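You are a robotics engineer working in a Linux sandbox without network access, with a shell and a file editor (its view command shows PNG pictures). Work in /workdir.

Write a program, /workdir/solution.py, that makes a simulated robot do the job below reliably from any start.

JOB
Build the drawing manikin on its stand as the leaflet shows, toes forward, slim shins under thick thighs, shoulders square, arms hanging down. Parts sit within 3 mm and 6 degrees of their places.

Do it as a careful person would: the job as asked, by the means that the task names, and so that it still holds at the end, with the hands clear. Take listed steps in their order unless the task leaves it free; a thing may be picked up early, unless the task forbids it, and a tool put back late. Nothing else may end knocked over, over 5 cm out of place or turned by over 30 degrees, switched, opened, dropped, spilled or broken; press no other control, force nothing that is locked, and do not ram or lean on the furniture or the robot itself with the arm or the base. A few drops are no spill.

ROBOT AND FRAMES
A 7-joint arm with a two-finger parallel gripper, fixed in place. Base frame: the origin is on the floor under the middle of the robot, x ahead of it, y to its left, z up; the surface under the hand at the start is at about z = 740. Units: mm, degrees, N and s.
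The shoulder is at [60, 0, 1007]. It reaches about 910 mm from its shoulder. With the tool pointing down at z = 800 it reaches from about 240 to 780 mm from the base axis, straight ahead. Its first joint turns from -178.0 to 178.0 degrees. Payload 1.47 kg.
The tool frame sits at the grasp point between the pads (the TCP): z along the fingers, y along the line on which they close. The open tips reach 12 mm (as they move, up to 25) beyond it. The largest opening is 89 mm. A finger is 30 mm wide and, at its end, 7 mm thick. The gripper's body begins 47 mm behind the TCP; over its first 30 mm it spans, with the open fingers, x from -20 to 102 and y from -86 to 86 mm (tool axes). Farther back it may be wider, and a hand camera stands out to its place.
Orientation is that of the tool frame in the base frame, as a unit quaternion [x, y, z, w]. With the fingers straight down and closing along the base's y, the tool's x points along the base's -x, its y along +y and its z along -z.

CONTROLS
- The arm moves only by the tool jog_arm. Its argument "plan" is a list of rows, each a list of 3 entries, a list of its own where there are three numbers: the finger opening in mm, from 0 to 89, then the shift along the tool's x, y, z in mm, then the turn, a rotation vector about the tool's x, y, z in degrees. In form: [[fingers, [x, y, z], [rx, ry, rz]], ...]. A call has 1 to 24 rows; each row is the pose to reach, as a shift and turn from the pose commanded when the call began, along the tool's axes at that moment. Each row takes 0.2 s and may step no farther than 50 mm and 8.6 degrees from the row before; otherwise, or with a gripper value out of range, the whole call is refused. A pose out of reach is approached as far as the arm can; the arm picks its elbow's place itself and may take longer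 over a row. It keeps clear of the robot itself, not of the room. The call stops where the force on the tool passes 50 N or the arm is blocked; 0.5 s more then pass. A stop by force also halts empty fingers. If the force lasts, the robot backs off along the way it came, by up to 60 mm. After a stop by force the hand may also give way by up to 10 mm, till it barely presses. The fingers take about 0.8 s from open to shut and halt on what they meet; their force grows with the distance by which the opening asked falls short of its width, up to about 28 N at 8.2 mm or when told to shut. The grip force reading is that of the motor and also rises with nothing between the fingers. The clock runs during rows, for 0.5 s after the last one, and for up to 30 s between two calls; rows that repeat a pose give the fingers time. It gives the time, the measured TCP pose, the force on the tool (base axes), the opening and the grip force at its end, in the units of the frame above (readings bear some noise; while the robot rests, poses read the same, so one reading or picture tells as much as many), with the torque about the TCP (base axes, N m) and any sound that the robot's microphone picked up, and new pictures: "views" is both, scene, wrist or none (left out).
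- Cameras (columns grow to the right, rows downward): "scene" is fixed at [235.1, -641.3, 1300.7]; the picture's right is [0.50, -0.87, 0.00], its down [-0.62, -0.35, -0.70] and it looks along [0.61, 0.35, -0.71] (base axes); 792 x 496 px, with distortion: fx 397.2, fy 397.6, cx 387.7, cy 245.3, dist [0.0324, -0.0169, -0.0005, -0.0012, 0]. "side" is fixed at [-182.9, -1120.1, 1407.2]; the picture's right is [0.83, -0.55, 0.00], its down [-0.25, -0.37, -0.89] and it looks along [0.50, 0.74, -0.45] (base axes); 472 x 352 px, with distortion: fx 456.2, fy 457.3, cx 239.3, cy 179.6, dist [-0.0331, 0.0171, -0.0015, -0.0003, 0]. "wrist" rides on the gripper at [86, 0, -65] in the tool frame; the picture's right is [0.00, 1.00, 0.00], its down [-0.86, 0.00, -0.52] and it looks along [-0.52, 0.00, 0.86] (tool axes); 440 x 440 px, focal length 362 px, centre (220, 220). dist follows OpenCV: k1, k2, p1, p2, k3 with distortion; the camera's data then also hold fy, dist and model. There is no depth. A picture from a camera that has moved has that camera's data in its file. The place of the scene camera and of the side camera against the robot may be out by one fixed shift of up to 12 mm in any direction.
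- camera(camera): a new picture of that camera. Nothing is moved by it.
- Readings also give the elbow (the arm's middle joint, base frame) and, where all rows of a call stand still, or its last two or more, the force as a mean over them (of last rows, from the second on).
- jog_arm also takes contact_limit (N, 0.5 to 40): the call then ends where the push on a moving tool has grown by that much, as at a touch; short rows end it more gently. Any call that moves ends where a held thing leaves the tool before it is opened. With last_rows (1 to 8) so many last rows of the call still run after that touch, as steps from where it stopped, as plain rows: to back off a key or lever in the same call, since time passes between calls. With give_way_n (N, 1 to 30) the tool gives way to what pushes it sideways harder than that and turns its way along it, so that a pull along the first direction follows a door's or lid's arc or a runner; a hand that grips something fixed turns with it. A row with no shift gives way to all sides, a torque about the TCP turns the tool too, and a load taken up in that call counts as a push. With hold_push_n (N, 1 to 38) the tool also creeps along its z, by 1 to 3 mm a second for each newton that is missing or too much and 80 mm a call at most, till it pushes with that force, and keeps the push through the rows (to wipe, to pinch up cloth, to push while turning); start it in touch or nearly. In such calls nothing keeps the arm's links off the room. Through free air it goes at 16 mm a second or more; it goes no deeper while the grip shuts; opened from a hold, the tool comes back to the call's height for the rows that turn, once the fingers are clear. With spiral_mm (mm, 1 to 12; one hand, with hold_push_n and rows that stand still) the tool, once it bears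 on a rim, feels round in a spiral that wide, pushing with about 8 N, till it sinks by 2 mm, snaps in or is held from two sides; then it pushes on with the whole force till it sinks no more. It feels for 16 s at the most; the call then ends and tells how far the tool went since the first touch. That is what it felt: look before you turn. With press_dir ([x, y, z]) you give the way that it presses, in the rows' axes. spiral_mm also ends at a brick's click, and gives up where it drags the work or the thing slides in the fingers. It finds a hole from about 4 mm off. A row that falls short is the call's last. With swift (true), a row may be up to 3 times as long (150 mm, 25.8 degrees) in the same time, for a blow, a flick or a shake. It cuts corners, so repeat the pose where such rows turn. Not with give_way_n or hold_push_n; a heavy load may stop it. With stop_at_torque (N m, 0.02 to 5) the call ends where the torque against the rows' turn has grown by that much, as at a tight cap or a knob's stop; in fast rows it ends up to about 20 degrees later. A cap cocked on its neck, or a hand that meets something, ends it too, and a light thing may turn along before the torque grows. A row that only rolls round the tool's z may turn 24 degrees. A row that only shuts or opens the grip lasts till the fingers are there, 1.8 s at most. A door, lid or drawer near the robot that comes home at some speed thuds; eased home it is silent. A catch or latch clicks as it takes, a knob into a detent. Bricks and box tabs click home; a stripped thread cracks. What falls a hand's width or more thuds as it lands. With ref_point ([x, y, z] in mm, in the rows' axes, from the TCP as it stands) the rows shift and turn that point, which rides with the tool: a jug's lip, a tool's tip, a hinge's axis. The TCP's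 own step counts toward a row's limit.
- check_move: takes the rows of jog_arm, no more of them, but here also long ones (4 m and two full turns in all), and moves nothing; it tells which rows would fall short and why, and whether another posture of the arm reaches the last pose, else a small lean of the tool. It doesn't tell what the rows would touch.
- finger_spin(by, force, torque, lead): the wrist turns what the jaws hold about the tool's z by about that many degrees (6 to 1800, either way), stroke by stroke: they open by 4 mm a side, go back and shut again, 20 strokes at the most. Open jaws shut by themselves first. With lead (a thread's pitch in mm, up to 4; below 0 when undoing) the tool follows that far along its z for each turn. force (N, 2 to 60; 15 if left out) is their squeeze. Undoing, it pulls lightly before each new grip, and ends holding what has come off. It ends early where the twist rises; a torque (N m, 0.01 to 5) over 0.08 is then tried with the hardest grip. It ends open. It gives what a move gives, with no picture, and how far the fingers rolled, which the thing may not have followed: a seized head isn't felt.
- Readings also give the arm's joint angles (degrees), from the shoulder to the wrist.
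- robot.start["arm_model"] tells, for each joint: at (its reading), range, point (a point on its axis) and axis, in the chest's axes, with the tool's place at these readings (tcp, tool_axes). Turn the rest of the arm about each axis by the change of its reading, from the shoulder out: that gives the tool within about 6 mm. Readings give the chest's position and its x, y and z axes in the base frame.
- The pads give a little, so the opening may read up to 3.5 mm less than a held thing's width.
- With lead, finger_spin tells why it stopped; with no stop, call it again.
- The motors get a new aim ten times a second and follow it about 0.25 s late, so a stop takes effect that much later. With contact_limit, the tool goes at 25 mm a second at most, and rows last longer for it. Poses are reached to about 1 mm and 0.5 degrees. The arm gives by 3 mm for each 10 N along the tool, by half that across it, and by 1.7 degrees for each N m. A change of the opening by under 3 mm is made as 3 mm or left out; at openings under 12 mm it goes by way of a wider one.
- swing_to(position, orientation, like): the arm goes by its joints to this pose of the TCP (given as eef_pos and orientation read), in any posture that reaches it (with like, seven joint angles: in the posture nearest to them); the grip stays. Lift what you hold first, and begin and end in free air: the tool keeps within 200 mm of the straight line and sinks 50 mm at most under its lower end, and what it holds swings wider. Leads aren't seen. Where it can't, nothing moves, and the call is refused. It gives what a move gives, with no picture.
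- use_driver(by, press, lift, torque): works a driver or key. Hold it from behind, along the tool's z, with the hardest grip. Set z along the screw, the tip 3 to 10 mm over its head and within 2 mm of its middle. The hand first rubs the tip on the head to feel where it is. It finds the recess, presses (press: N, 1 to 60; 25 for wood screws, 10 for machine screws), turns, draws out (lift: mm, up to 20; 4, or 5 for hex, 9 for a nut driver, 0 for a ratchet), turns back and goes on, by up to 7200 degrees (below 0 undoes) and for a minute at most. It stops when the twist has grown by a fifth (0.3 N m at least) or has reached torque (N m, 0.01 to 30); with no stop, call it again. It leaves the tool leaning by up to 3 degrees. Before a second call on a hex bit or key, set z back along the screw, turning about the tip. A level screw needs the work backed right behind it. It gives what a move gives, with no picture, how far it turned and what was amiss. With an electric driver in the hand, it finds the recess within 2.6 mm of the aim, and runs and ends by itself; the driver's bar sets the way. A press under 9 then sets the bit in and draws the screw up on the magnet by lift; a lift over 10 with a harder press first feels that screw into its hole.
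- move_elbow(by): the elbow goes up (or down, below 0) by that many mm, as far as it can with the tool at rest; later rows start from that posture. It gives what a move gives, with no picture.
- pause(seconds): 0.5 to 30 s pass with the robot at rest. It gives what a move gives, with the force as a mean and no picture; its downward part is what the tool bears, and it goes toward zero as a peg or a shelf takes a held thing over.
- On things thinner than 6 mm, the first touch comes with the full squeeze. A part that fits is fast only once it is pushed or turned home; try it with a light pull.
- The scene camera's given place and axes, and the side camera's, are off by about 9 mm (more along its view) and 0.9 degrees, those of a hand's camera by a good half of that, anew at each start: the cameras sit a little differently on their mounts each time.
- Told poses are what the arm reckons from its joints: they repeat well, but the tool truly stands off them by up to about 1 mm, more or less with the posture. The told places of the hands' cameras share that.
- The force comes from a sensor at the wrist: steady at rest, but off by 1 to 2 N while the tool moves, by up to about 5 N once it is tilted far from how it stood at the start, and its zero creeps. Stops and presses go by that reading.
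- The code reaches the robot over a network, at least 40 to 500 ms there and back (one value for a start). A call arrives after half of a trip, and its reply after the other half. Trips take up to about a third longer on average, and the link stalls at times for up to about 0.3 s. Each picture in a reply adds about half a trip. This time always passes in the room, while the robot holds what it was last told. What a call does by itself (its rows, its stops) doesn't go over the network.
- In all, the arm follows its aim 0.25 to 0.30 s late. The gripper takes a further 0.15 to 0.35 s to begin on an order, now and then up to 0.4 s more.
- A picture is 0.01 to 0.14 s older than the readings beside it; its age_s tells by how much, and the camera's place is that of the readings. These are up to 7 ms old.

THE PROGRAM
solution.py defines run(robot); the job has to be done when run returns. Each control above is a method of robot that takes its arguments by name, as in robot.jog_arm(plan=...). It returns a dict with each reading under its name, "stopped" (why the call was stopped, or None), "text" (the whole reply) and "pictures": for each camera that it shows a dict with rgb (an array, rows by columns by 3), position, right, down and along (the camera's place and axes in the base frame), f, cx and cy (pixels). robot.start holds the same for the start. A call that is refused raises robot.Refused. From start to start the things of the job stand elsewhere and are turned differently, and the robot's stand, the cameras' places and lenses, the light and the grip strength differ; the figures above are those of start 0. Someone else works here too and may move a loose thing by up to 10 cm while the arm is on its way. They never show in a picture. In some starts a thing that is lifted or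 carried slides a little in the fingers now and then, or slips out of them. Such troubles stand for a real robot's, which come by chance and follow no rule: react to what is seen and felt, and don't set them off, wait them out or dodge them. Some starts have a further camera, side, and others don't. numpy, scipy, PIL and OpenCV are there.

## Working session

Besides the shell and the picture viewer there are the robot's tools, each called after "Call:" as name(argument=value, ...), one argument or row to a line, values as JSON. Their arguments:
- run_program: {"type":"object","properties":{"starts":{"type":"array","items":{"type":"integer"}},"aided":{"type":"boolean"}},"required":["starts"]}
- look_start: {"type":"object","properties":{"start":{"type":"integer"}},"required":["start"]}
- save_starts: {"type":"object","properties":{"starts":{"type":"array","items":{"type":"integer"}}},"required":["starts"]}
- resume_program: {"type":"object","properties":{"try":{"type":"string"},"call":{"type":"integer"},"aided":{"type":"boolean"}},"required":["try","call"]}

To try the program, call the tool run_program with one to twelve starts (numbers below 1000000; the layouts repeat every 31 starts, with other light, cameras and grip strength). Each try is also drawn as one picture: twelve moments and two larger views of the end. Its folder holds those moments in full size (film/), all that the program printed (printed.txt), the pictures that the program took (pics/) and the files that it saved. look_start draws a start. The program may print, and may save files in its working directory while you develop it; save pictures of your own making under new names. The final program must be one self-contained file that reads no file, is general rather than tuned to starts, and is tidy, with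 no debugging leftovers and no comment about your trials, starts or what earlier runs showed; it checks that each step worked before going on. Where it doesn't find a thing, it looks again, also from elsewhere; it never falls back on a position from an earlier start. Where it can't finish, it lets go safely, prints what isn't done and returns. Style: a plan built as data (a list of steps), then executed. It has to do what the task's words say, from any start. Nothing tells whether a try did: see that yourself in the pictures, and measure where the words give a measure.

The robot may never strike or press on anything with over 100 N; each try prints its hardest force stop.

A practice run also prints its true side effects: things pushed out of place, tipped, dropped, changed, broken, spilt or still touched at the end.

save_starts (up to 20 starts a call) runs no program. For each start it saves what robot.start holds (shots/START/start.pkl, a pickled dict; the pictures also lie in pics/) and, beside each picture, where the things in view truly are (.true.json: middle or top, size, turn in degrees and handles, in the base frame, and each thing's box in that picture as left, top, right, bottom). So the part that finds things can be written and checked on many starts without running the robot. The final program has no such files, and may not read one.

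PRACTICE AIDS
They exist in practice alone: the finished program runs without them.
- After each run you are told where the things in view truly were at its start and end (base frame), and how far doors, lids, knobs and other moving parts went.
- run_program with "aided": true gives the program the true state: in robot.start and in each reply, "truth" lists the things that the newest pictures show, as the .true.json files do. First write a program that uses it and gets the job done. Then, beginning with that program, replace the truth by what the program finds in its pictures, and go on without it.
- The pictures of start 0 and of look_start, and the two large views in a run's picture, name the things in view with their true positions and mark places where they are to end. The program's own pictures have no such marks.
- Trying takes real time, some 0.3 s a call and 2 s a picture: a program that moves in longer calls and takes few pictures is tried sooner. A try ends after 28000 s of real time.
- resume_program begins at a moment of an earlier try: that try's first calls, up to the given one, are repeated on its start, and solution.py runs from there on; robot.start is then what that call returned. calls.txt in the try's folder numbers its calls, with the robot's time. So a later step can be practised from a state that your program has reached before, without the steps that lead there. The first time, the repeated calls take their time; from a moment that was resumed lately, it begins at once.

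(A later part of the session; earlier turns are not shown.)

```bash
cd /workdir/dev; cat src/4_grasps.py src/5_scout.py
```

```text
# ----------------------------------------------------------------------------- grasps

# A way to hold a shape: the tool's poses in the part's frame, one for each closing direction.
# The open tool stands askew by roll; the part rights itself as the fingers close.
Way = namedtuple("Way", "cost grip opening holds roll")
# Where the tool takes or leaves a part: its pose there, and the postures from which it
# gets there along a straight line, empty and laden.
Station = namedtuple("Station", "cost pose empty laden")
Grasp = namedtuple("Grasp", "cost thing way hold pick place goal")
NO_GRASP = Grasp(np.inf, *[None] * 6)

STAND_OFF = 42.0        # how far from its pin or hole a part is held for aiming


def room_to_leave(shape):
    return 4.5 if shape.name == "arm" else 8.0


@cache
def ways_to_hold(shape):
    ways = []
    for grip in shape.grips:
        frames = shift(grip.point) @ turn(np.outer(np.subtract(grip.directions, 90), Z)) @ DOWN
        for pitch, aside, bite in product(grip.pitches, grip.asides, (1, 0.7, 0.35)):
            back = shift(aside, 0, bite * grip.bite - finger_tip(grip.width))
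            holds = frames @ turn(Y * pitch) @ back
            own = folded(carry(inv(holds[0]), shape.cloud))
            if box_distance(own, gripper_boxes(grip.width + 10)) > 2:
                cost = grip.cost + abs(aside) + 25 * (1 - bite) + 6 * (pitch < 0)
                ways += [Way(cost + 6 * abs(roll), grip, grip.width + 10, holds, about(inv(back), turn(X * roll)))
                         for roll in ([0] if shape.round or abs(pitch) > 30 else [0, 9, -9, 18, -18])]
                ways.append(Way(cost + 45, grip, grip.width + 4.5, holds, np.eye(4)))
    return ways


class Planner:
    """Chooses how to hold a part so that the arm can both take it and bring it to its goal."""

    def __init__(self, room):
        self.room, self.reach = room, room.reach

    def hover(self, poses, opening):
        """Where the empty hand stands before it goes straight to the poses."""
        back = poses @ shift(-55 * Z)
        up = Z - axis(poses, 1) * axis(poses, 1)[:, 2:]
        lift = np.maximum(CLEAR - self.room.floor_space(back, opening), 15)
        return shift(up * lift[:, None]) @ back

    def stations(self, poses, width, opening, obstacles, line):
        """The stations at the poses, which the laden hand leaves or enters along line.

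        Coming from the side, the inner finger may just brush the waist.
        """
        room, reach, line = self.room, self.reach, np.broadcast_to(line, (len(poses), 3))
        brush = 3 if norm(line[0, :2]) > 20 else 0
        stations = [Station(np.inf, pose, None, None) for pose in poses]
        gaps = np.minimum(room.gripper_space(poses, opening, obstacles) + brush,
                          5 * room.floor_space(poses, width) - 8)
        numbers = np.flatnonzero(gaps > 1)
        joints = reach.solve(poses[numbers])
        numbers, joints = (rows[np.isfinite(joints[:, 0])] for rows in (numbers, joints))
        if not len(numbers):
            return stations
        poses, gaps = poses[numbers], np.minimum(gaps[numbers], room.arm_space(joints, obstacles) - 5)
        costs, ends = reach.strain(joints), []
        for end, fingers in ((self.hover(poses, opening), opening), (shift(line[numbers]) @ poses, width)):
            posture = joints
            for share in (0.25, 0.55, 1):
                posture = reach.follow(shift(share * (origin(end) - origin(poses))) @ poses, posture)
                gaps = np.minimum(gaps, room.space(posture, fingers, obstacles) + brush)
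            ends.append(posture)
        for number, cost, gap, empty, laden in zip(numbers, costs, gaps, *ends):
            if gap > 1:
                stations[number] = Station(cost + 90 / gap, stations[number].pose, empty, laden)
        return stations

    def best(self, thing, goals, line, costs=0):
        """The cheapest grasp that brings the thing along line to one of the goals.

        The fingers had best point down; where the line is level, they must end up level.
        """
        shape, obstacles, options = thing.shape, self.room.obstacles(but=[thing]), []
        for way in ways_to_hold(shape):
            poses = thing.pose @ way.holds @ way.roll
            picks = way.cost + angle(axis(poses, 2), -Z) ** 2 / 100
            picks[self.room.floor_space(poses, way.grip.width) < 1.8] = np.inf
            slants = angle(axis(goals @ way.holds[:, None], 2), -Z)
            places = costs + (slants ** 2 / 100 if line[2] > 20
                              else np.where(np.abs(slants - 90) < 7, 0, np.inf))
            options.append(((picks + places.min(1)).min(), way, poses, picks, places))
        best = NO_GRASP
        for least, way, poses, pick_costs, place_costs in sorted(options, key=lambda o: o[0]):
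            if least + 12 >= best.cost:
                break
            width = way.grip.width
            picks = self.stations(poses, width, way.opening, obstacles, CLEAR * Z)
            pick_costs = pick_costs + [pick.cost for pick in picks]
            for i in np.argsort(pick_costs)[:1 if shape.round else None]:
                totals = pick_costs[i] + place_costs[i]
                if totals.min() >= best.cost:
                    continue
                totals[self.room.floor_space(goals @ way.holds[i], width) < 1.8] = np.inf
                worth = np.flatnonzero(totals < min(best.cost, totals.min() + 80))
                if len(worth):
                    places = self.stations(goals[worth] @ way.holds[i], width,
                                           width + room_to_leave(shape), obstacles, line)
                    cost, j, place = min(zip(totals[worth] + [p.cost for p in places], worth, places))
                    if cost < best.cost:
                        best = Grasp(cost, thing, way, way.holds[i], picks[i], place, goals[j])
        return best

    def arm_costs(self, figures, step):
        """The costs of bringing an arm to the figures, held from its back or from its front."""
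        way = min(ways_to_hold(SHAPES["arm"]), key=lambda way: way.cost + abs(way.holds[0, 2, 2]))
        spine = carry(figures[0], np.outer(range(0, 360, 10), Z))
        obstacles, goals = np.vstack([self.room.fixed, spine]), figures @ placed(step)
        line, width = axis(goals, 0) * (step.depth + STAND_OFF), way.grip.width
        costs = [[station.cost for station in self.stations(goals @ hold, width, width, obstacles, line)]
                 for hold in way.holds]
        return np.minimum(np.reshape(costs, (2, 2, -1)), 100).mean(0)

    def stand_turn(self, stand):
        """By how much to turn the stand so that the hand can bring both arms from the side."""
        turns = np.arange(-100, 101, 5)
        figures = stand.pose @ turn(np.outer(turns, Z))
        left, right = (self.arm_costs(figures, step) for step in PLAN if step.action == "hang")
        costs = gaussian_filter1d(left + right[::-1], 1.2)
        costs = costs.min(0) + 0.1 * costs.max(0) + np.abs(turns) / 10 + 5 * (turns != 0)
        return turns[2:-2][costs[2:-2].argmin()]

    def twist(self, stand, degrees):
        """A grasp of the stand's pins with which the wrist can turn it that far."""
        obstacles = self.room.obstacles(but=[stand])
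        poses = stand.pose @ turn(np.outer(np.linspace(0, degrees, 6), Z))
        for way in sorted(ways_to_hold(stand.shape), key=lambda way: way.cost + 99 * way.holds[0, 2, 2]):
            for hold in way.holds:
                stations = self.stations(poses @ hold, way.grip.width, way.opening, obstacles, 30 * Z)
                if (max(station.cost for station in stations) < np.inf
                        and np.abs(np.diff([station.laden for station in stations], axis=0)).max() < 45):
                    return Grasp(0, stand, way, hold, stations[0], stations[-1], poses[-1])
        raise Trouble("the stand can't be turned")

    def mounted_grasp(self, thing):
        """The cheapest grasp of a mounted part, to set it right."""
        obstacles, goal = self.room.obstacles(but=[thing]), self.room.stand.pose @ thing.home
        line, best = axis(goal, 0) * 30 if thing.shape.name == "arm" else Z, NO_GRASP
        for way in sorted(ways_to_hold(thing.shape), key=lambda way: way.cost):
            if way.cost < best.cost:
                picks = self.stations(thing.pose @ way.holds, way.grip.width, way.opening, obstacles, line)
                for hold, pick in zip(way.holds, picks):
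                    cost = way.cost + pick.cost + angle(axis(pick.pose, 2), -Z) / 3
                    if cost < best.cost:
                        best = Grasp(cost, thing, way, hold, pick, pick, goal)
        if best is NO_GRASP:
            raise Trouble(f"the {thing.shape.name} is out of the hand's reach")
        return best

    def parking(self, thing, up):
        """Poses on free spots of the board for a part that lay with up on top, and their costs.

        Chance decides between equals, so that a part laid down twice does not lie the same.
        """
        room, shape = self.room, thing.shape
        radius = norm(shape.points - shape.centre, axis=1).max()
        spots = plane(room.board, BOARD_SIZE / 2 - radius - 10, 25).reshape(-1, 3)
        gaps = KDTree(room.obstacles()[:, :2]).query(spots[:, :2])[0]
        gaps = np.minimum(gaps, norm(spots - origin(room.stand.pose), axis=1) - 110)
        spot_costs = 2 * np.maximum(radius + 50 - gaps, 0) + np.abs(norm(spots[:, :2], axis=1) - 520) / 10
        goals, costs = [], []
        for _ in range(2):
            spot = spots[spot_costs.argmin()]
            for rest, yaw, drop in product([up, *shape.rests, *shape.tipped], range(0, 360, 45), (0, 9, 18)):
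                goals.append(shape.resting(rest, yaw, *spot[:2], spot[2] + drop))
                costs.append(spot_costs.min() + 3 * drop + 300 * shape.askew(rest) ** 2)
            spot_costs[norm(spots - spot, axis=1) < 120] = np.inf
        return np.array(goals), costs + RANDOM.uniform(0, 15, len(costs))

    def park(self, thing):
        goals, costs = self.parking(thing, thing.up())
        return self.best(thing, goals, CLEAR * Z, costs)

    def next_grasp(self, figure, step, later, patience):
        """The grasp that mounts the step's part or, failing that, one that makes it easier.

        later lists the steps that are still to come; patience is the highest cost of a
        grasp that is taken without more ado. Also tells which of the two it is.
        """
        loose = [thing for thing in self.room.things if thing.home is None]
        things = [thing for thing in loose if thing.shape.name == step.part]
        if not things:
            raise Trouble(f"no {step.part} is to be seen")
        fallen = [thing for thing in loose if norm((thing.centre() - origin(figure))[:2]) < 60]
        if fallen and fallen[0] not in things:
            parked = self.park(fallen[0])
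            if parked is not NO_GRASP:
                return parked, False
        things = [thing for thing in things if thing in fallen] or things
        goals = figure @ placed(step) @ turn(np.outer(SHAPES[step.part].turns, Z))
        line = Z * max(step.depth + STAND_OFF, CLEAR - step.place[2])
        if step.action == "hang":
            line = axis(goals[0], 0) * (step.depth + STAND_OFF)
            sides = [step] + [other for other in later if other.action == "hang"]
            costs = [self.arm_costs(figure[None], side)[:, 0] for side in sides]
            things = min(permutations(things), key=lambda arms: sum(
                cost[int(arm.up()[1] > 0)] for cost, arm in zip(costs, arms)))[:1]
        direct = min((self.best(thing, goals, line) for thing in things), key=lambda g: g.cost)
        if direct.cost < patience:
            return direct, True
        parked = min(map(self.park, things), key=lambda g: g.cost)
        if direct.cost < parked.cost + 60:
            return direct, True
        neighbours = [other for other in loose if 0 < norm(other.centre() - things[0].centre()) < 130]
        if parked is NO_GRASP:
            parked = min(map(self.park, neighbours), key=lambda g: g.cost, default=NO_GRASP)
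        if parked is NO_GRASP:
            raise Trouble(f"the {step.part} is out of the hand's reach")
        return parked, False


# ---------------------------------------------------------------------------- looking

# Ways to vary a look that the arm can't take: bearing, slant and the factor on the distance.
LOOKS = np.array(sorted(product((0, 20, -20, 40, -40, 65, -65, 90, -90, 135, -135, 180),
                                (0, -15, 15, -30, 30), (1, 0.85, 1.2, 1.45, 1.8)),
                        key=lambda look: abs(look[0]) / 25 + abs(look[1]) / 12 + 6 * abs(np.log(look[2]))))
# The heights of the figure's joints, and how far each may lean forwards or backwards.
JOINTS, BENDS = (300, 238, 184, 106, 36), (0, 0.6, -0.6, 1.2, -1.2, 1.8, -1.8, 2.4, -2.4)
# Ways in which a part may have slid and pivoted between the fingers.
SLIDES = np.array(list(product((0, 6, -6), [0], (0, 4, 8), [0], (0, 9, -9, 20, -20, 35, -35), [0])))


class Scout:
    """Points the camera and keeps the room's list of things true to what it shows.

    parts holds the mounted parts by the names of their steps; the stand's pose is the
    figure's frame.
    """

    def __init__(self, robot, hand):
        self.robot, self.hand, self.room = robot, hand, hand.room
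        self.eye, self.parts = Eye(hand, robot.start), {}
        self.sweeps, self.calibrated = 0, False

    def snap(self):
        self.hand.rest()
        reply = self.robot.camera(camera="wrist")
        log_view(self, reply)  #D
        return self.eye.view(reply["pictures"]["wrist"])

    def looks(self, point, bearings, distance, slant=31):
        """Views of the point along about these bearings, slanted from the vertical."""
        room, views = self.room, []
        if self.hand.opening < OPEN:
            self.hand.grip(OPEN)
        obstacles = thinned(room.obstacles(), 8)
        for bearing in bearings:
            poses = (shift(point) @ turn(np.outer(bearing + LOOKS[:, 0] + 90, Z))
                     @ turn(np.outer(180 - slant - LOOKS[:, 1], X))
                     @ shift(np.outer(-distance * LOOKS[:, 2], Z)) @ inv(self.eye.mount()))
            poses = poses[room.floor_space(poses, self.hand.width) > CLEAR]
            for some in np.split(poses, (12, 60)):
                joints = room.reach.solve(some)
                free = joints[room.space(joints, self.hand.width, obstacles) > 40]
                if len(free):
                    self.hand.travel(free[0])
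                    views.append(self.snap())
                    break
        return views

    def sweep(self, places):
        """Views of these places on and around the board, along it in both directions."""
        board, views = self.room.board, []
        if carry(inv(board), origin(self.hand.pose))[0] > 0:
            places = places[::-1]
        for row, bearing in ((places, 0), (places[::-1], 180)):
            for u, v in row:
                views += self.looks(carry(board, u * X + v * Y), [heading(axis(board, 0)) + bearing], 400)
        return views

    # The figure

    def figure(self):
        return list(self.parts.values())

    def figure_views(self):
        height = max(carry(thing.home, thing.shape.points)[:, 2].max() for thing in self.figure())
        point = self.room.stand.point(Z * height / 2)
        return self.looks(point, heading(point) + np.array([-120, -40, 40, 120]),
                          max(230, 60 + 0.85 * height), 27 + height / 12)

    def fit_figure(self, views, stand_too=False):
        """Fits the mounted parts; if they are not in their places, as those of a bent figure."""
        start, supports = self.room.stand.pose, {}
        for bend in BENDS:
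            supports[bend] = self.fit_bent(views, start, bend, stand_too)
            if all(thing.missed < 20 + thing.support for thing in self.figure()[1:]):
                return
        note("bends", list(supports.values()))  #D
        self.fit_bent(views, start, max(BENDS, key=lambda bend: supports[bend] - 15 * abs(bend)), stand_too)

    def fit_bent(self, views, start, bend, stand_too):
        """Fits the figure from a first guess; each part may sit loosely on the one below."""
        things = self.figure()
        for thing in things:
            thing.pose = thing.home
            for height in JOINTS:
                if height < thing.centre()[2]:
                    thing.pose = about(shift(Z * height), turn(X * bend)) @ thing.pose
            thing.pose = start @ thing.pose
        guesses = [Guess(things, start, STANDING)] if stand_too else []
        for number, thing in list(enumerate(things))[1:]:
            guesses.append(Guess([thing], thing.pose, (0.4, 0.4, 0.5, 1.5, 1.5, 4)))
            if thing.shape is not things[number - 1].shape and thing.shape.name != "arm":
                frame = start @ shift(0, 0, origin(thing.home)[2])
                guesses.append(Guess(things[number:], frame, (0.5, 0.5, 0.2, 0.7, 0.7, 0.7)))
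        self.eye.fit(views, guesses, WIDE)
        return sum(thing.support for thing in things[1:])

    def misfit(self, thing):
        """How far, in mm and degrees, a mounted part is from its place."""
        error = inv(self.room.stand.pose @ thing.home) @ thing.pose
        slim = thing.shape.round or thing.shape.name == "arm"
        turned = angle(axis(error, 2), Z) if slim else norm(turn_vector(error))
        return norm(carry(error, thing.shape.centre) - thing.shape.centre), turned

    def in_place(self, thing):
        return np.less(self.misfit(thing), (2.5, 5.5)).all()

    def fit_load(self, view):
        """Fits the part in the fingers, where it may have slid or pivoted, and masks it."""
        hand, eye, thing = self.hand, self.eye, self.hand.load[0]
        frame = hand.pose @ shift(0, 0, finger_tip(hand.width) - 8)

        def support_from(slide, pivot=4):
            thing.pose = about(frame, motion(slide)) @ hand.pose @ hand.gripped
            eye.fit([view], [Guess([thing], frame, (2, 0.5, 0.4, 1, pivot, 2))], WIDE, shake=0.01)
            return thing.support - 0.5 * norm(slide[:3]) - 0.2 * norm(slide[3:])

        unmoved = support_from(np.zeros(6), 0.6)
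        if thing.match < 0.7 and support_from(max(SLIDES, key=support_from)) < unmoved + 15:
            support_from(np.zeros(6), 0.6)
        if thing.shape.name == "arm":
            eye.search([view], [thing], thing.pose, turn(np.outer(np.arange(-45, 46, 1.5), Z)))
            eye.fit([view], [Guess([thing], thing.pose, (0.01,) * 5 + (5,))], FINE, shake=0.01)
        note("load", thing.shape.name, vec(inv(frame) @ thing.pose @ inv(hand.pose @ hand.gripped) @ frame), thing.match, thing.marks, thing.support)  #D
        hand.load = (thing, inv(hand.pose) @ thing.pose)
        view.blocked |= grown(view.silhouette(thing), 4)
        return view

    # Taking stock

    def find_board(self):
        """Finds the board roughly in the first pictures, or in more from farther round."""
        pictures = [self.robot.start["pictures"][camera] for camera in ("scene", "wrist")]
        for swing in (50, -100, 0):
            board = self.eye.find_board([View(picture) for picture in pictures],
                                        shift(450, 0, TABLE_Z + BOARD_THICKNESS),
                                        np.array([900, 900]), 10, range(0, 180, 2))
            if board is not None:
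                return board
            self.hand.swing(self.hand.joints + swing * np.eye(7)[0])
            pictures += [self.robot.camera(camera=camera)["pictures"][camera] for camera in ("scene", "wrist")]
        raise Trouble("the board is not to be seen")

    def find_stand(self, views):
        """Finds the stand with what it bears; returns closer views of it."""
        room, eye = self.room, self.eye
        if room.stand is None:
            room.stand = self.parts["stand"] = Thing(SHAPES["stand"], room.board)
            room.stand.home = np.eye(4)
        stand, things = room.stand, self.figure()
        room.things = list(things)
        if self.calibrated:
            eye.fit(views, [Guess(things, stand.pose, STANDING)])
        if stand.match < 0.6:
            patches = eye.footprints(views, WALNUT)
            if not patches or len(patches[0]) < 400:
                raise Trouble("the stand is not to be seen")
            moved = shift((patches[0].mean(0) - origin(stand.pose)) * (1, 1, 0))
            for thing in things:
                thing.pose = moved @ thing.pose
        close = self.figure_views()
        guess = Guess(things, stand.pose, STANDING)
        eye.fit(views + close, [guess], WIDE, calibrate=not self.calibrated)
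        eye.search(close, things, stand.pose, turn(np.outer(range(0, 180 if len(things) == 1 else 360, 3), Z)))
        eye.fit(views + close, [guess._replace(frame=stand.pose)], FINE, calibrate=not self.calibrated)
        if stand.match < 0.5:
            raise Trouble("the stand is not to be made out")
        return close

    def find_mounted(self, views):
        """Lists as mounted the parts that the views show in their places."""
        self.fit_figure(views, stand_too=True)
        stand, known = self.room.stand, self.parts
        self.parts = {"stand": stand}
        for step in PLAN:
            if step.part and all(name in self.parts for name in step.on):
                thing = known.get(step.name) or Thing(SHAPES[step.part], stand.pose @ placed(step))
                thing.home = placed(step) if thing.home is None else thing.home
                note("filled", step.name, self.eye.filled(views, thing))  #D
                share = self.eye.filled(views, thing)
                if share > 0.9 or step.name in known and not share < 0.6:
                    self.parts[step.name] = thing
        self.room.things = [thing for thing in self.room.things if thing.home is None] + self.figure()
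        if list(self.parts) != list(known):
            self.fit_figure(views, stand_too=True)

    def missing(self):
        return (Counter(SHAPES[step.part] for step in PLAN if step.part)
                - Counter(thing.shape for thing in self.room.things))

    def find_loose(self, views, closer, margin):
        """Adds the loose parts that are still missing; closer takes more views of each patch."""
        room, eye, found = self.room, self.eye, []
        patches = [patch for patch in eye.footprints(views, WOOD, room.things, margin)
                   if norm(patch.mean(0)[:2]) < 900 and cdist(patch[:, :2], room.leaflet[:, :2]).min(1).mean() > 10]
        for patch in patches[:16]:
            if not self.missing():
                break
            points = [patch.mean(0)]
            if closer:
                views += self.looks(points[0], heading(points[0]) + np.array([-70, 0, 70]), 240)
                along = (patch - points[0]) @ np.linalg.svd(patch - points[0], full_matrices=False)[2][0]
                points += [patch[along > 0].mean(0), patch[along <= 0].mean(0)]
            thing = max((eye.identify(views, point, list(self.missing())) for point in points), key=eye.credit)
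            note("patch", len(patch), thing.shape.name, thing.centre(), thing.up(), eye.credit(thing), thing.match)  #D
            found.append(thing)
            if closer and eye.credit(thing) > 0.55:
                room.things.append(thing)
        for thing in sorted(found, key=eye.credit, reverse=True):
            if not closer and eye.credit(thing) > 0.72 and thing.shape in self.missing():
                room.things.append(thing)

    def take_stock(self):
        """Finds the board, the figure as far as it stands, and the loose parts."""
        room, eye = self.room, self.eye
        if room.board is None:
            room.set_board(self.find_board())
        self.sweeps += 1
        views = self.sweep([(u + 40 * ((self.sweeps - 1) % 3), 0) for u in range(-400, 321, 180)])
        eye.learn_colours(views)
        close = self.find_stand(views)
        views += close
        for view in views:
            eye.adjust(view)
        if not self.calibrated:
            board = eye.find_board(views, room.board, np.array([600, 300]), 2.5, np.arange(-5, 5.1, 0.5))
            room.set_board(room.board if board is None else board)
            eye.learn_colours(views)
        self.find_mounted(close)
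        self.find_loose(views, False, 150)
        if self.missing():
            self.find_loose(views, True, 150)
        if self.missing():
            views += self.sweep([(-620, 0), (-400, 260), (-300, -260), (0, -260), (300, -260), (400, 260), (620, 0)])
            self.find_loose(views, True, 330)
        loose = [thing for thing in room.things if thing.home is None]
        if not self.calibrated:
            guesses = [Guess(self.figure(), room.stand.pose, STANDING)]
            eye.fit(views, guesses + [eye.freedom(thing) for thing in loose], calibrate=True)
        for thing in loose:
            if thing.shape.round and thing.up()[2] < 0.995:
                thing.pose = thing.pose @ turn(Z * (heading(thing.up()) + 90))
        room.studs = eye.find_studs(views)
        self.calibrated = True
        note("stock", vec(eye.error), origin(room.board), vec(room.stand.pose), [s.name for s in self.missing()], list(self.parts))  #D
```

```bash
cd /workdir/dev; cat src/6_builder.py; cat devtail.py build.py
```

```text
# --------------------------------------------------------------------------- building

# Where to feel for a pin, around the place at which it was seen; x is the camera's bearing.
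PECKS = np.vstack([np.zeros((2, 3))] + [carry(turn(np.outer(turns, Z)), X * radius) for radius, turns in (
    (1.5, (0, 180, 60, 240, 120, 300)), (2.9, (0, 180, 36, 216, 144, 324, 72, 252, 108, 288)))])


class Builder:
    """The plan's actions. way_out leads from where the hand works into free air."""

    def __init__(self, robot):
        self.room = Room(Reach(robot.start))
        self.hand, self.planner = Hand(robot, self.room), Planner(self.room)
        self.scout = Scout(robot, self.hand)
        self.done, self.way_out, self.lay_with = set(), 0 * Z, Z

    def steps_left(self):
        return [step for step in PLAN if step.name not in (self.scout.parts if step.part else self.done)]

    # Handling

    def take(self, grasp, lift=CLEAR):
        """Looks at the part once more, grips it and lifts it."""
        hand, eye, thing, way = self.hand, self.scout.eye, grasp.thing, grasp.way
        hand.grip(way.opening)
        hand.travel(grasp.pick.empty)
        view, before, up = self.scout.snap(), thing.centre(), thing.up()
        if thing in self.scout.figure()[1:]:
            self.scout.fit_figure([view])
        else:
            eye.fit_loose([view], thing)
            if eye.stray_wood(view, thing.centre(), 90):
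                raise Trouble(f"something new lies by the {thing.shape.name}")
        note("take", thing.shape.name, grasp.cost, way.cost, vec(grasp.hold), thing.centre() - before, thing.match, thing.support)  #D
        if thing.match < 0.55 or norm(thing.centre() - before) > 6 or angle(thing.up(), up) > 18:
            raise Trouble(f"the {thing.shape.name} is not where it was")
        pose = thing.pose @ grasp.hold @ way.roll
        pose = shift(Z * max(2 - self.room.floor_space(pose[None], way.grip.width)[0], 0)) @ pose
        self.way_out, self.lay_with = origin(hand.pose - pose), thing.up()
        hand.move(shift(unit(self.way_out) * min(80, norm(self.way_out))) @ pose)
        hand.move(pose, step=6, touch=5)
        self.close_on(grasp, way.roll)
        if lift:
            self.way_out = Z * CLEAR
            hand.move(shift(Z * lift) @ hand.aim, step=15)
            self.way_out = Z * (CLEAR - lift)

    def close_on(self, grasp, roll):
        """Closes the fingers, which centre the part between them and right it by roll."""
        hand, thing, way = self.hand, grasp.thing, grasp.way
        hand.grip(0)
        note("width", hand.width, origin(hand.pose - hand.aim))  #D
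        if not -4 < hand.width - way.grip.width < 2.5:
            hand.grip(way.opening)
            raise Trouble(f"the fingers missed the {thing.shape.name}")
        held = roll @ inv(hand.pose) @ thing.pose
        hand.gripped = shift(-Y * carry(held, way.grip.point)[1]) @ held
        hand.load = (thing, hand.gripped)

    def leave(self):
        """Opens the fingers and draws back."""
        hand, thing = self.hand, self.hand.load[0]
        hand.load = None
        hand.grip(min(hand.width + room_to_leave(thing.shape), OPEN))
        hover = self.planner.hover(hand.aim[None], hand.opening)[0]
        self.way_out = origin(hover - hand.aim)
        hand.move(hand.aim @ shift(-15 * Z), step=2.5)
        hand.glide(hover, step=15)
        self.way_out = 0 * Z

    def set_down(self, goal):
        """Lowers the part in the fingers to the goal, or until it touches, and lets go."""
        hand = self.hand
        pose = goal @ inv(hand.load[1])
        self.way_out = Z * CLEAR
        hand.glide(shift(Z * min(20, origin(hand.aim - pose)[2])) @ pose, step=20, touch=6)
        hand.glide(shift(-3 * Z) @ pose, step=1.5, touch=3)
        self.leave()

    def fetch(self, step):
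        """Brings the step's part before its place, if need be by way of a better spot."""
        later = self.steps_left()[1:]
        for patience in (130, 250, np.inf, np.inf):
            grasp, direct = self.planner.next_grasp(self.room.stand.pose, step, later, patience)
            self.take(grasp)
            self.hand.travel(grasp.place.laden)
            if direct:
                return grasp
            self.scout.fit_load(self.scout.snap())
            self.set_down(grasp.goal)
            self.room.settle(grasp.thing)
            self.scout.eye.fit_loose([self.scout.snap()], grasp.thing, WIDE)
        raise Trouble(f"there is no good grip on the {step.part}")

    def sight(self, grasp, step, offsets):
        """Measures the part in the fingers and the figure, from two offsets and from the start."""
        hand, room, scout, views = self.hand, self.room, self.scout, []
        pose = room.reach.forward(grasp.place.laden[None])[0]
        joints = room.reach.follow(pose @ offsets, grasp.place.laden)
        free = joints[room.space(joints, hand.width, room.obstacles(but=[grasp.thing]), hand.load) > 12]
        for posture in [*free[:2], grasp.place.laden]:
            hand.travel(posture)
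            views.append(scout.fit_load(scout.snap()))
        scout.fit_figure(views, stand_too=step.on == ["stand"])
        note("sight", len(views), [(name, vec(inv(room.stand.pose @ scout.parts[name].home) @ scout.parts[name].pose), scout.parts[name].match, scout.parts[name].support) for name in step.on])  #D
        grip = grasp.way.grip
        aside, _, ahead = carry(hand.load[1], np.array(grip.point))
        if (grasp.thing.support < 0 or norm(turn_vector(hand.load[1] @ grasp.hold)) > 25
                or abs(aside) > max(grip.asides) + 3 or ahead > finger_tip(grip.width) + 1
                or step.action == "hang" and grasp.thing.marks < -0.2):
            raise Trouble(f"the {step.part} sits badly in the fingers")
        if any(scout.parts[name].support < -15 for name in step.on):
            raise Trouble("the figure is not as it was left")

    def finish(self, step, grasp):
        """Lets go of a mounted part and checks that it stays."""
        scout, thing = self.scout, grasp.thing
        thing.home = inv(self.room.stand.pose) @ grasp.goal
        scout.parts[step.name] = thing
        self.leave()
        scout.fit_figure([scout.snap()])
        note("after", step.name, vec(inv(self.room.stand.pose @ thing.home) @ thing.pose), scout.misfit(thing), thing.match, thing.support)  #D
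        if thing.support < -15:
            raise Trouble(f"the {step.name} did not stay in its place")

    def give_up(self):
        """Puts down what is in the fingers; if there is no other way, just where the hand is."""
        try:
            self.free_hand(None)
        except Trouble:
            if self.hand.load:
                self.hand.glide(shift(-500 * Z) @ self.hand.aim, step=5, touch=4)
                self.leave()

    # The plan's actions

    def free_hand(self, step):
        """Backs out and puts down what is still in the fingers after a trouble."""
        hand, room = self.hand, self.room
        if hand.load:
            thing, held = hand.load
            hand.load = None
            hand.grip(0)
            if hand.width > 2.5:
                hand.load = (thing, held)
            else:
                room.things.remove(thing)
        hand.glide(shift(self.way_out) @ hand.aim, step=5)
        self.way_out = 0 * Z
        if hand.load:
            self.scout.fit_load(self.scout.snap())
            goals, costs = self.planner.parking(thing, self.lay_with)
            poses = goals @ inv(hand.load[1])
            places = self.planner.stations(poses, hand.width, hand.width + 8, room.obstacles(but=[thing]), Z * CLEAR)
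            costs += [place.cost for place in places] + angle(axis(poses, 2), -Z) ** 2 / 100
            if costs.min() == np.inf:
                raise Trouble(f"there is no place to put the {thing.shape.name} down")
            hand.travel(places[costs.argmin()].laden)
            self.set_down(goals[costs.argmin()])

    def take_stock(self, step):
        self.scout.take_stock()

    def set_stand(self, step):
        """Turns the stand, if need be, to where the hand can reach both shoulders."""
        stand = self.room.stand
        if len(self.scout.parts) > 1:
            return
        degrees = self.planner.stand_turn(stand)
        note("turn", degrees)  #D
        if degrees:
            grasp = self.planner.twist(stand, degrees)
            self.take(grasp, lift=3)
            self.hand.move(about(stand.pose, turn(Z * degrees)) @ self.hand.aim)
            self.set_down(shift(-3 * Z) @ level(stand.pose))
            stand.pose = shift(0, 0, origin(grasp.goal - stand.pose)[2]) @ level(stand.pose)
            self.scout.fit_figure(self.scout.figure_views(), stand_too=True)
            note("stand", vec(inv(grasp.goal) @ stand.pose), stand.match, stand.marks)  #D
            if stand.match < 0.5 or norm(turn_vector(inv(grasp.goal) @ stand.pose)) > 8:
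                raise Trouble("the stand did not turn with the hand")
        if axis(stand.pose, 1) @ origin(stand.pose) < 0:
            stand.pose = stand.pose @ turn(Z * 180)

    def stack(self, step):
        """Lowers a part over the pin, or the two pins, below it."""
        hand = self.hand
        grasp = self.fetch(step)
        home = inv(self.room.stand.pose) @ grasp.goal
        for pecks in (PECKS[:8], PECKS, PECKS):
            self.sight(grasp, step, shift(np.outer((55, -55, 35, -35), Y)))
            grasp = grasp._replace(goal=self.room.stand.pose @ home)
            self.way_out = Z * (step.depth + STAND_OFF)
            if self.feel_for_pin(self.over_pins(step, grasp.goal), pecks) and self.seat(step, grasp):
                return self.finish(step, grasp)
            hand.move(shift(Z * origin(grasp.place.pose + shift(self.way_out) - hand.aim)[2]) @ hand.aim, step=6)
            self.way_out = 0 * Z
        raise Trouble(f"the {step.name} does not go on its pin")

    def over_pins(self, step, goal):
        """The pose in which the part's holes meet the tips of the pins as they were seen."""
        owners = [self.scout.parts[name] for name in step.on]
        tips = np.array([min(map(owner.point, owner.shape.tips), key=lambda tip: norm(tip - origin(goal)))
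                         for owner in owners])
        twist = wrap(heading(tips[0] - tips[-1]) - heading(axis(goal, 0)), 180) if len(tips) > 1 else 0
        note("pins", tips.mean(0) - origin(goal), twist)  #D
        return shift(tips.mean(0) - origin(goal)) @ goal @ turn(Z * twist)

    def feel_for_pin(self, entry, pecks):
        """Dips the part at one spot after the other until it sinks over the pin.

        The camera can't tell well how far off the part is; the first touch does.
        """
        hand = self.hand
        pose = entry @ inv(hand.load[1])
        ray = origin(entry - pose @ self.scout.eye.mount())
        hand.move(shift(12 * Z) @ pose, step=15)
        for number, offset in enumerate(carry(turn(Z * heading(ray)), pecks)):
            if not hand.glide(shift(offset + 2.5 * Z) @ pose, step=3, touch=3):
                hand.glide(shift(offset - 6.5 * Z) @ pose, step=0.75, touch=3)
            height = origin(hand.pose - pose)[2]
            note("peck", pecks[number][:2], origin(hand.pose - pose) @ turn(Z * heading(ray))[:3, :3])  #D
            if height < -4.5:
                return True
            hand.move(shift(Z * max(2.5 - height, 2.5)) @ hand.aim)
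            if number == 0:
                pose = shift(ray / min(ray[2], -norm(ray) / 2) * np.clip(height, -1.5, 6)) @ pose
        return False

    def seat(self, step, grasp):
        """Pushes the part down its pin; tells whether it is on it.

        A part that binds is never pulled back, for it would lift the figure. Where the pin
        has come through a short part, it hides it, and the depth alone tells.
        """
        hand, thing, goal = self.hand, grasp.thing, grasp.goal
        for force in (4, 6, 9, 14):
            beside = origin(thing.pose - goal) * (1, 1, 0)
            self.push(shift(beside / 2) @ goal, (0, 0, -5), 1.2, touch=force)
            note("seat", force, vec(inv(goal) @ thing.pose))  #D
            if not -1.5 < origin(thing.pose - goal)[2] < step.depth - thing.shape.points[:, 2].max():
                self.scout.fit_load(self.scout.snap())
            error = inv(goal) @ thing.pose
            note("seated", vec(error))  #D
            if norm(origin(error)[:2]) > 4 or angle(axis(error, 2), Z) > 9:
                return False
            if origin(error)[2] < 2:
                return True
            if force > 4:
                self.regrip(step, grasp)
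        self.leave()
        raise Trouble(f"the {step.name} binds on its pin")

    def regrip(self, step, grasp):
        """Lets the part settle on its pin, and takes it anew."""
        hand, eye, thing = self.hand, self.scout.eye, grasp.thing
        hand.load = None
        hand.grip(hand.width + 8)
        self.way_out = origin(self.planner.hover(hand.aim[None], hand.opening)[0] - hand.aim)
        view, thing.pose = self.scout.snap(), grasp.goal
        eye.search([view], [thing], grasp.goal, shift(np.outer(np.arange(0, step.depth, 0.7), Z)))
        eye.fit([view], [Guess([thing], thing.pose, (0.7, 0.7, 2, 0.1, 0.1, 10))], WIDE)
        note("regrip", vec(inv(grasp.goal) @ thing.pose), thing.match)  #D
        if thing.match < 0.4:
            raise Trouble(f"the {step.name} did not stay on its pin")
        hand.move(thing.pose @ grasp.hold, step=3, touch=4)
        self.close_on(grasp, np.eye(4))

    def hang(self, step):
        """Brings an arm's pin into the shoulder's hole.

        The figure yields to the pin without a force to feel, so the camera has to tell
        whether the pin is in. It sees least well how far forward the hole is.
        """
        grasp = self.fetch(step)
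        goal, inward = grasp.goal, np.cross(Z, -grasp.hold[0, :3])
        offsets = shift(15, 0, -10) @ turn(np.outer((32, 24, 16, 8, 0), inward))
        for aside in (0, 0, 1.5, -1.5, 2.8, -2.8):
            self.sight(grasp, step, offsets)
            holes = self.scout.parts["chest"].point(SHOULDER * [(1, 1, 1), (-1, 1, 1)])
            mouth = min(holes, key=lambda point: norm(point - origin(goal)))
            entry = shift(mouth - carry(goal, ARM_PIN)) @ goal @ shift(Y * aside)
            note("mouth", aside, origin(inv(goal) @ entry))  #D
            self.way_out = axis(goal, 0) * (step.depth + STAND_OFF)
            self.push(entry, (5, 0, 0), 8)
            note("before", origin(inv(entry) @ grasp.thing.pose))  #D
            self.ease(entry, -6)
            if self.pin_gap(grasp) < step.depth - 3:
                return self.work_in(step, grasp, shift(Z * origin(entry - goal)[2]) @ goal)
            self.push(entry, (5, 0, 0), 1)
            self.push(entry, (STAND_OFF, 0, 0), 10)
            self.way_out = 0 * Z
        raise Trouble(f"the {step.name} does not find its hole")

    def push(self, frame, offset, step, touch=None):
        """Moves the part in the fingers to the offset from the frame; tells if it was stopped."""
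        return self.hand.glide(frame @ shift(offset) @ inv(self.hand.load[1]), step, touch)

    def ease(self, frame, along):
        """Leans the arm's pin on the figure and moves it up and down a little.

        Whenever the pin comes level with the hole, the figure's weight slides it farther on.
        """
        self.push(frame, (along, 0, 0), 1.2)
        for rise in (1.6, -1.2, 1, 0):
            stop = self.push(frame, (along, 0, rise), 0.35, touch=3)  #D
            note("ease", rise, stop, origin(inv(frame) @ self.hand.load[0].pose))  #D
            continue  #D
            self.push(frame, (along, 0, rise), 0.35, touch=3)

    def pin_gap(self, grasp):
        """How much of the pin of the arm in the fingers shows outside the chest."""
        scout, arm = self.scout, grasp.thing
        view, upper = scout.snap(), [scout.parts["chest"], scout.parts["head"]]
        view.blocked |= grown(view.silhouette(arm), 4)
        figure = arm.pose @ inv(grasp.goal) @ self.room.stand.pose
        for thing in scout.figure()[3:]:
            thing.pose = figure @ thing.home
        scout.eye.search([view], upper, arm.pose, shift(np.outer(np.arange(1, -21, -0.4), X)))
        gap = -origin(inv(arm.pose) @ (upper[0].pose - figure @ upper[0].home))[0]
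        note("gap", gap)  #D
        return gap

    def work_in(self, step, grasp, home):
        """Pushes the caught pin home, which also brings the figure upright."""
        self.ease(home, 4)
        along = -0.3
        for past, allowed in ((3, 1.3), (5, 1.3), (7, 2.3)):
            self.ease(home, -past)
            self.push(home, (along, 0, 0), 1)
            gap = self.pin_gap(grasp)
            if gap < allowed:
                return self.finish(step, grasp)
            along = max(along - gap, -2.5)
        raise Trouble(f"the {step.name} does not go home")

    def inspect(self, step):
        """Looks at the figure from all round, and sets it upright by its head if it leans."""
        scout = self.scout
        for _ in range(3):
            scout.find_mounted(scout.figure_views())
            if self.steps_left() != [step]:
                raise Trouble("a part has come off")
            for name, thing in scout.parts.items():  #D
                note("final", name, vec(inv(self.room.stand.pose @ thing.home) @ thing.pose), scout.misfit(thing), thing.match)  #D
            amiss = [name for name, thing in scout.parts.items() if not scout.in_place(thing)]
            if not amiss:
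                return
            name = amiss[0] if scout.parts[amiss[0]].shape.name == "arm" else "head"
            grasp = self.planner.mounted_grasp(scout.parts[name])
            self.take(grasp, lift=0)
            self.push(grasp.goal, (0, 0, 0), 1, touch=4)
            self.leave()
        raise Trouble("not in place: " + ", ".join(amiss))


def run(robot):
    """Does the plan's steps in order; after a trouble it starts over with what is left."""
    builder, failures = Builder(robot), Counter()
    begin(builder)  #D
    while steps := builder.steps_left():
        step = steps[0]
        note("STEP", step.name)  #D
        try:
            getattr(builder, step.action)(step)
            builder.done.add(step.name)
        except (Trouble, robot.Refused) as trouble:
            print(f"{step.name}: {trouble}")
            note("TROUBLE", trouble)  #D
            builder.done.clear()
            failures[step.name] += 1
            if failures[step.name] == TRIES:
                builder.give_up()
                print("Not done:", ", ".join(left.name for left in steps if left.part) or step.name)
                return
    print("The manikin is built.")


import pickle, time, os, sys, traceback
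np.set_printoptions(precision=2, suppress=True, linewidth=220)
T0, NV, B = time.time(), [0], []
def vec(T): return np.r_[origin(T), turn_vector(T)]
def fmt(x):
    if isinstance(x, (float, np.floating)): return "%.2f" % x
    if isinstance(x, (list, tuple)): return "(" + " ".join(map(fmt, x)) + ")"
    return str(x)
def note(*a):
    with open("notes.txt", "a") as f: print("%4d %3d" % (time.time() - T0, NV[0]), *map(fmt, a), file=f)
def begin(b): B.append(b); pickle.dump(dict(b.hand.robot.start), open("start.pkl", "wb"))
def log_view(s, reply):
    NV[0] += 1; h, e, r = s.hand, s.eye, s.room
    names = {id(t): n for n, t in s.parts.items()}
    d = dict(gripped=h.gripped, aim=h.aim, opening=h.opening, pic=reply["pictures"]["wrist"], truth=reply.get("truth"), pose=h.pose, joints=h.joints, width=h.width, error=e.error, white=e.white, vividness=e.vividness, board=r.board, studs=r.studs,
             things=[(t.shape.name, t.pose, t.home, names.get(id(t)), bool(h.load and h.load[0] is t)) for t in r.things])
    os.makedirs("v", exist_ok=True); pickle.dump(d, open("v/%03d.pkl" % NV[0], "wb"))
_read0 = Hand._read
def _read1(self, reply):
    if reply.get("stopped"):
        with open("stops.txt", "a") as f: print("%4d %3d" % (time.time() - T0, NV[0]), np.round(reply["eef_pos"]), reply["gripper_width"], np.round(reply["ft_force"], 1), reply["stopped"], file=f)
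    if "sound" in reply.get("text", "").lower() or "thud" in reply.get("text", ""):
        with open("stops.txt", "a") as f: print("%4d %3d" % (time.time() - T0, NV[0]), "SOUND", [l for l in reply["text"].splitlines() if "thud" in l or "sound" in l.lower()], file=f)
    return _read0(self, reply)
Hand._read = _read1
import os,sys,re
src=''.join(open('/workdir/dev/src/'+f).read() for f in sorted(os.listdir('/workdir/dev/src')) if f.endswith('.py'))
if 'final' in sys.argv: src=''.join(l for l in src.splitlines(True) if not l.rstrip().endswith('#D'))
else: src='import os; os.environ["OMP_NUM_THREADS"]=os.environ["OPENBLAS_NUM_THREADS"]="1"\n'*0+src+open('/workdir/dev/devtail.py').read()+(open(sys.argv[1]).read() if len(sys.argv)>1 else '')
compile(src,'s','exec'); open('/workdir/solution.py','w').write(src); print(len(src.splitlines()),'lines')
```

```bash
cd /workdir; ls runs | tail -30; cat dev/rv.py; cat dev/tmp/f3.py; sed -n '/STEP left arm/,$p' runs/032_start2/notes.txt | cut -c1-220 | head -120
```

```text
029_start2
029_start4
029_start5
029_start6
029_start9
030_start0
031_start1
031_start10
031_start13
031_start14
031_start2
031_start20
031_start21
031_start25
031_start3
031_start30
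031_start7
031_start8
032_start1
032_start10
032_start11
032_start13
032_start15
032_start16
032_start17
032_start18
032_start19
032_start2
032_start21
032_start25
from vis import *
import vis,glob
def fmt(x):
    if isinstance(x, (float, np.floating)): return "%.2f" % x
    if isinstance(x, (list, tuple)): return "(" + " ".join(map(fmt, x)) + ")"
    return str(x)
vis.note=lambda *a:print(*map(fmt,a)); vis.vec=vec=lambda T:np.r_[origin(T),turn_vector(T)]
def rd(run): return run if '/' in run else glob.glob(f'/workdir/runs/{run.replace("_","_start")}')[0]
def state(run,n):
    d=rd(run); st=pickle.load(open(d+'/start.pkl','rb')); D=pickle.load(open(d+'/v/%03d.pkl'%n,'rb'))
    b=Builder(type('R',(),dict(start=st))); r,h,s=b.room,b.hand,b.scout; e=s.eye
    r.set_board(D['board']); r.studs=D['studs']; e.error,e.white,e.vividness=D['error'],D['white'],D['vividness']; h.pose=h.aim=D['pose']; h.joints=D['joints']; h.width=D['width']; P={}
    for name,pose,home,step,held in D['things']:
        t=Thing(SHAPES[name],pose); t.home=home; r.things.append(t)
        if step: P[step]=t
        if held: h.load=(t,inv(h.pose)@t.pose); h.gripped=D.get("gripped",h.load[1])
    s.parts={p.name:P[p.name] for p in PLAN if p.name in P}; r.stand=P.get('stand'); b.truth=D['truth']
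    return b,e.view(D['pic'])
def getview(b,run,n):
    D=pickle.load(open(rd(run)+'/v/%03d.pkl'%n,'rb')); b.hand.width=D["width"]; b.hand.pose=D["pose"]; return b.scout.eye.view(D['pic'])
def tr(run,n,names=None):
    D=pickle.load(open(rd(run)+'/v/%03d.pkl'%n,'rb')); return [(t['name'][8:],t['centre'],t['yaw'],t['tilt']) for t in D['truth'] or [] if not names or t['name'][8:] in names]
if __name__=='__main__':
    ims=[]
    for n in map(int,sys.argv[2:]):
        b,v=state(sys.argv[1],n); im=np.ascontiguousarray(draw(b.scout.eye,v,b.room.things,S=2 if len(sys.argv)<7 else 1)); cv2.putText(im,str(n),(5,20),0,.7,(255,0,0),2); ims.append(im)
    mont(ims,2 if len(ims)<5 else 4)
import sys; sys.path.insert(0,'/workdir/dev')
from bench import *
run=sys.argv[1]; names=sys.argv[4].split(',')
for n in range(int(sys.argv[2]),int(sys.argv[3])):
    D=pickle.load(open(rd(run)+'/v/%03d.pkl'%n,'rb')); print(n,origin(D['pose']).round(),D['joints'].round(),*[f"{a[:2]}{np.int32(b)}{c:.0f}/{d}" for a,b,c,d in tr(run,n,names)])
1259  71 STEP left arm
1271  72 take arm 46.44 7.50 [  0.   -21.49  73.   -69.28 -69.28 -69.28] [0.15 0.39 0.37] 1.00 194.00
1279  72 width 16.30 [-0.19  0.28 -0.16]
1298  73 load arm [-0.53 -0.68  0.51 -7.23 -0.09  0.17] 0.94 0.74 187.00
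1305  74 load arm [-0.46 -0.68  0.44 -7.14 -0.03  0.2 ] 0.96 0.54 179.00
1313  75 load arm [-0.39 -0.55  0.68 -5.31 -0.42  0.25] 0.97 0.77 194.00
1316  75 sight 3 ((chest [ 0.05 -0.17 -0.48 -0.7  -0.42  0.24] 0.90 153.00))
1316  75 mouth 0 [17.99 -0.27 -0.57]
1322  75 before [ 5.1  -0.28 -0.13]
1337  75 ease 1.60 False [-5.52  0.54  1.51]
1349  75 ease -1.20 False [-5.35  0.77 -0.53]
1358  75 ease 1 False [-5.29  0.16  0.49]
1365  75 ease 0 False [-5.25  0.44 -0.19]
1374  76 gap 12.20
1398  76 ease 1.60 False [4.74 0.71 1.21]
1408  76 ease -1.20 False [ 4.5   0.86 -0.33]
1418  76 ease 1 False [4.43 0.68 0.41]
1424  76 ease 0 False [4.34 0.67 0.51]
1441  76 ease 1.60 False [-2.79  0.04  0.91]
1452  76 ease -1.20 False [-2.49  0.22 -0.13]
1462  76 ease 1 False [-2.66 -0.01  0.71]
1468  76 ease 0 False [-2.65  0.21  0.21]
1480  77 gap -0.20
1498  78 after left arm [-1.78  0.12 -1.08  0.02  0.64  0.09] (1.42 0.64) 0.94 121.00
1498  78 STEP right arm
1518  79 take arm 53.39 16.25 [  0.    23.24  73.    69.28 -69.28  69.28] [-0.06  0.39  0.4 ] 1.00 200.00
1527  79 width 16.30 [0.28 0.63 0.19]
1553  80 load arm [-0.46 -0.15  0.6  -2.2  -0.26 -0.  ] 0.95 0.74 178.00
1560  81 load arm [-0.42 -0.16  0.44 -2.44 -0.12  0.02] 0.98 0.75 211.00
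1573  82 load arm [-0.36 -0.25  0.33 -2.62 -0.03 -0.02] 0.92 0.66 187.00
1573  82 sight 3 ((chest [ 0.37 -0.47 -0.46 -0.66  0.17 -1.58] 0.91 112.00))
1573  82 mouth 0 [18.2  -0.79 -0.4 ]
1578  82 before [ 5.23 -0.74 -0.06]
1595  82 ease 1.60 False [-6.41  0.51  1.24]
1603  82 ease -1.20 False [-6.47  0.34 -0.75]
1612  82 ease 1 False [-6.14  0.6   1.04]
1616  82 ease 0 False [-6.37  0.42 -0.26]
1619  83 gap 11.80
1630  83 ease 1.60 False [ 4.02 -0.15  1.44]
1641  83 ease -1.20 False [ 3.56 -0.49 -0.52]
1650  83 ease 1 False [ 3.83 -0.1   0.84]
1655  83 ease 0 False [ 3.78 -0.23 -0.06]
1670  83 ease 1.60 False [-2.6   0.05  1.14]
1680  83 ease -1.20 False [-2.96 -0.03 -0.32]
1689  83 ease 1 False [-2.61  0.18  0.44]
1695  83 ease 0 False [-2.7   0.18  0.44]
1707  84 gap 0.20
1738  85 bends (-205.00 -201.00 -216.00 -3.00 -216.00 112.00 -237.00 122.00 -233.00)
1739  85 after right arm [-4.36 10.45 -0.93 -9.14  2.62  8.39] (23.08 9.50) 0.58 24.00
1739  85 STEP last look
1807  89 filled left foot 0.98
1807  89 filled right foot 0.98
1807  89 filled left shin 0.99
1807  89 filled right shin 1.00
1807  89 filled left thigh 0.96
1807  89 filled right thigh 0.99
1807  89 filled hips 0.99
1807  89 filled waist ball 0.99
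1807  89 filled chest 0.98
1807  89 filled head 0.92
1807  89 filled left arm 0.92
1807  89 filled right arm 0.92
1807  89 final stand [ 0.  0. -0. -0.  0.  0.] (0.00 0.00) 0.99
1807  89 final left foot [ 0.07 -0.13  0.25 -1.35  0.12  0.15] (0.43 1.36) 1.00
1807  89 final right foot [ 0.04 -0.01  0.54 -1.42  0.14 -1.16] (0.75 1.84) 0.97
1807  89 final left shin [-0.27  0.29 -0.44 -3.41 -0.69 -0.8 ] (2.51 3.48) 1.00
1807  89 final right shin [-0.1  -0.32 -0.08  1.93 -3.25 -0.37] (2.56 3.78) 1.00
1807  89 final left thigh [ 2.74  4.4  -0.73 -5.17  5.38  0.38] (10.21 7.46) 1.00
1807  89 final right thigh [ 4.93 -0.28 -0.72  1.94  6.03  0.1 ] (9.21 6.33) 0.99
1807  89 final hips [  1.22 -15.65  -1.09   7.5    0.09  -1.19] (17.77 7.60) 0.97
1807  89 final waist ball [ -4.18 -20.89  -2.06   6.5   -1.82   0.24] (22.58 6.75) 0.20
1807  89 final chest [-1.44 23.97 -0.77 -7.93  0.65  0.64] (28.54 7.98) 0.96
1807  89 final head [ -7.15 -32.46  -1.31   7.82  -2.43   0.32] (37.48 8.19) 0.99
1807  89 final left arm [ -2.45 -30.59  -1.14   0.12   1.92 -14.89] (31.10 1.91) 0.99
1807  89 final right arm [-4.14 30.51 -0.72 -0.63  1.86  5.36] (31.53 1.96) 0.67
1842  90 take head 7.78 0 [   0.     -0.     48.55 -155.88   90.      0.  ] [ 0.07 -0.26 -0.03] 1.00 63.00
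1856  90 width 31.60 [-0.04  0.09 -0.28]
1943  94 filled left foot 0.98
1943  94 filled right foot 0.99
1943  94 filled left shin 1.00
1943  94 filled right shin 0.99
1943  94 filled left thigh 0.96
1943  94 filled right thigh 0.99
1943  94 filled hips 0.98
1943  94 filled waist ball 0.99
1944  94 filled chest 0.97
1944  94 filled head 0.92
1944  94 filled left arm 0.91
1944  94 filled right arm 0.95
1944  94 final stand [ 0. -0.  0. -0.  0. -0.] (0.00 0.00) 0.98
1944  94 final left foot [ 0.1  -0.21  0.46 -1.8  -0.01  0.37] (0.70 1.84) 0.97
1944  94 final right foot [ 0.01  0.02  0.57 -1.72 -0.05 -0.8 ] (0.83 1.89) 0.97
1944  94 final left shin [-0.03  0.22 -0.02 -0.28 -0.04 -0.78] (0.40 0.29) 1.00
1944  94 final right shin [-0.03 -0.11  0.08  0.22 -0.38 -0.46] (0.37 0.44) 1.00
1944  94 final left thigh [-0.09  0.1  -0.29 -0.12  0.22  0.66] (0.35 0.25) 1.00
1944  94 final right thigh [-0.11  0.32 -0.17  0.06 -0.48 -0.46] (0.55 0.48) 1.00
1944  94 final hips [ 0.43 -0.32 -0.35 -0.48  0.16 -1.29] (0.62 1.39) 1.00
1944  94 final waist ball [ 0.21 -1.03 -0.31 -0.69  0.25 -0.2 ] (0.99 0.74) 0.05
1944  94 final chest [-0.47  1.08 -0.2   0.72 -0.12 -1.64] (0.88 1.79) 0.93
1944  94 final head [ 0.41 -0.58 -0.35 -0.47  0.07 -1.22] (0.66 0.48) 0.99
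1944  94 final left arm [ -2.66 -10.88  -0.27  -5.01   1.16 -13.37] (4.44 5.13) 0.98
1944  94 final right arm [-3.76 10.86 -0.52  4.94  1.57 13.04] (4.67 5.18) 0.99
1973  95 take arm 81.18 49 [  10.25  -17.76   80.77  -69.18 -119.82  -28.65] [1.95 2.29 0.12] 0.86 74.00
1984  95 width 15.60 [ 0.56  0.26 -0.18]
2026  99 filled left foot 0.98
2026  99 filled right foot 0.99
2026  99 filled left shin 1.00
2026  99 filled right shin 0.99
2026  99 filled left thigh 0.97
2026  99 filled right thigh 0.98
2026  99 filled hips 0.99
2026  99 filled waist ball 0.98
2026  99 filled chest 0.98
2026  99 filled head 0.93
2026  99 filled left arm 0.90
2026  99 filled right arm 0.95
2026  99 final stand [ 0.  0.  0.  0. -0.  0.] (0.00 0.00) 0.98
2026  99 final left foot [ 0.06 -0.16  0.53 -1.88 -0.11 -0.13] (0.76 1.89) 0.98
2026  99 final right foot [ 0.02  0.09  0.52 -1.85 -0.12 -1.32] (0.84 2.28) 0.94
2026  99 final left shin [-0.11  0.01  0.07 -0.64 -0.05  0.21] (0.43 0.65) 1.00
```

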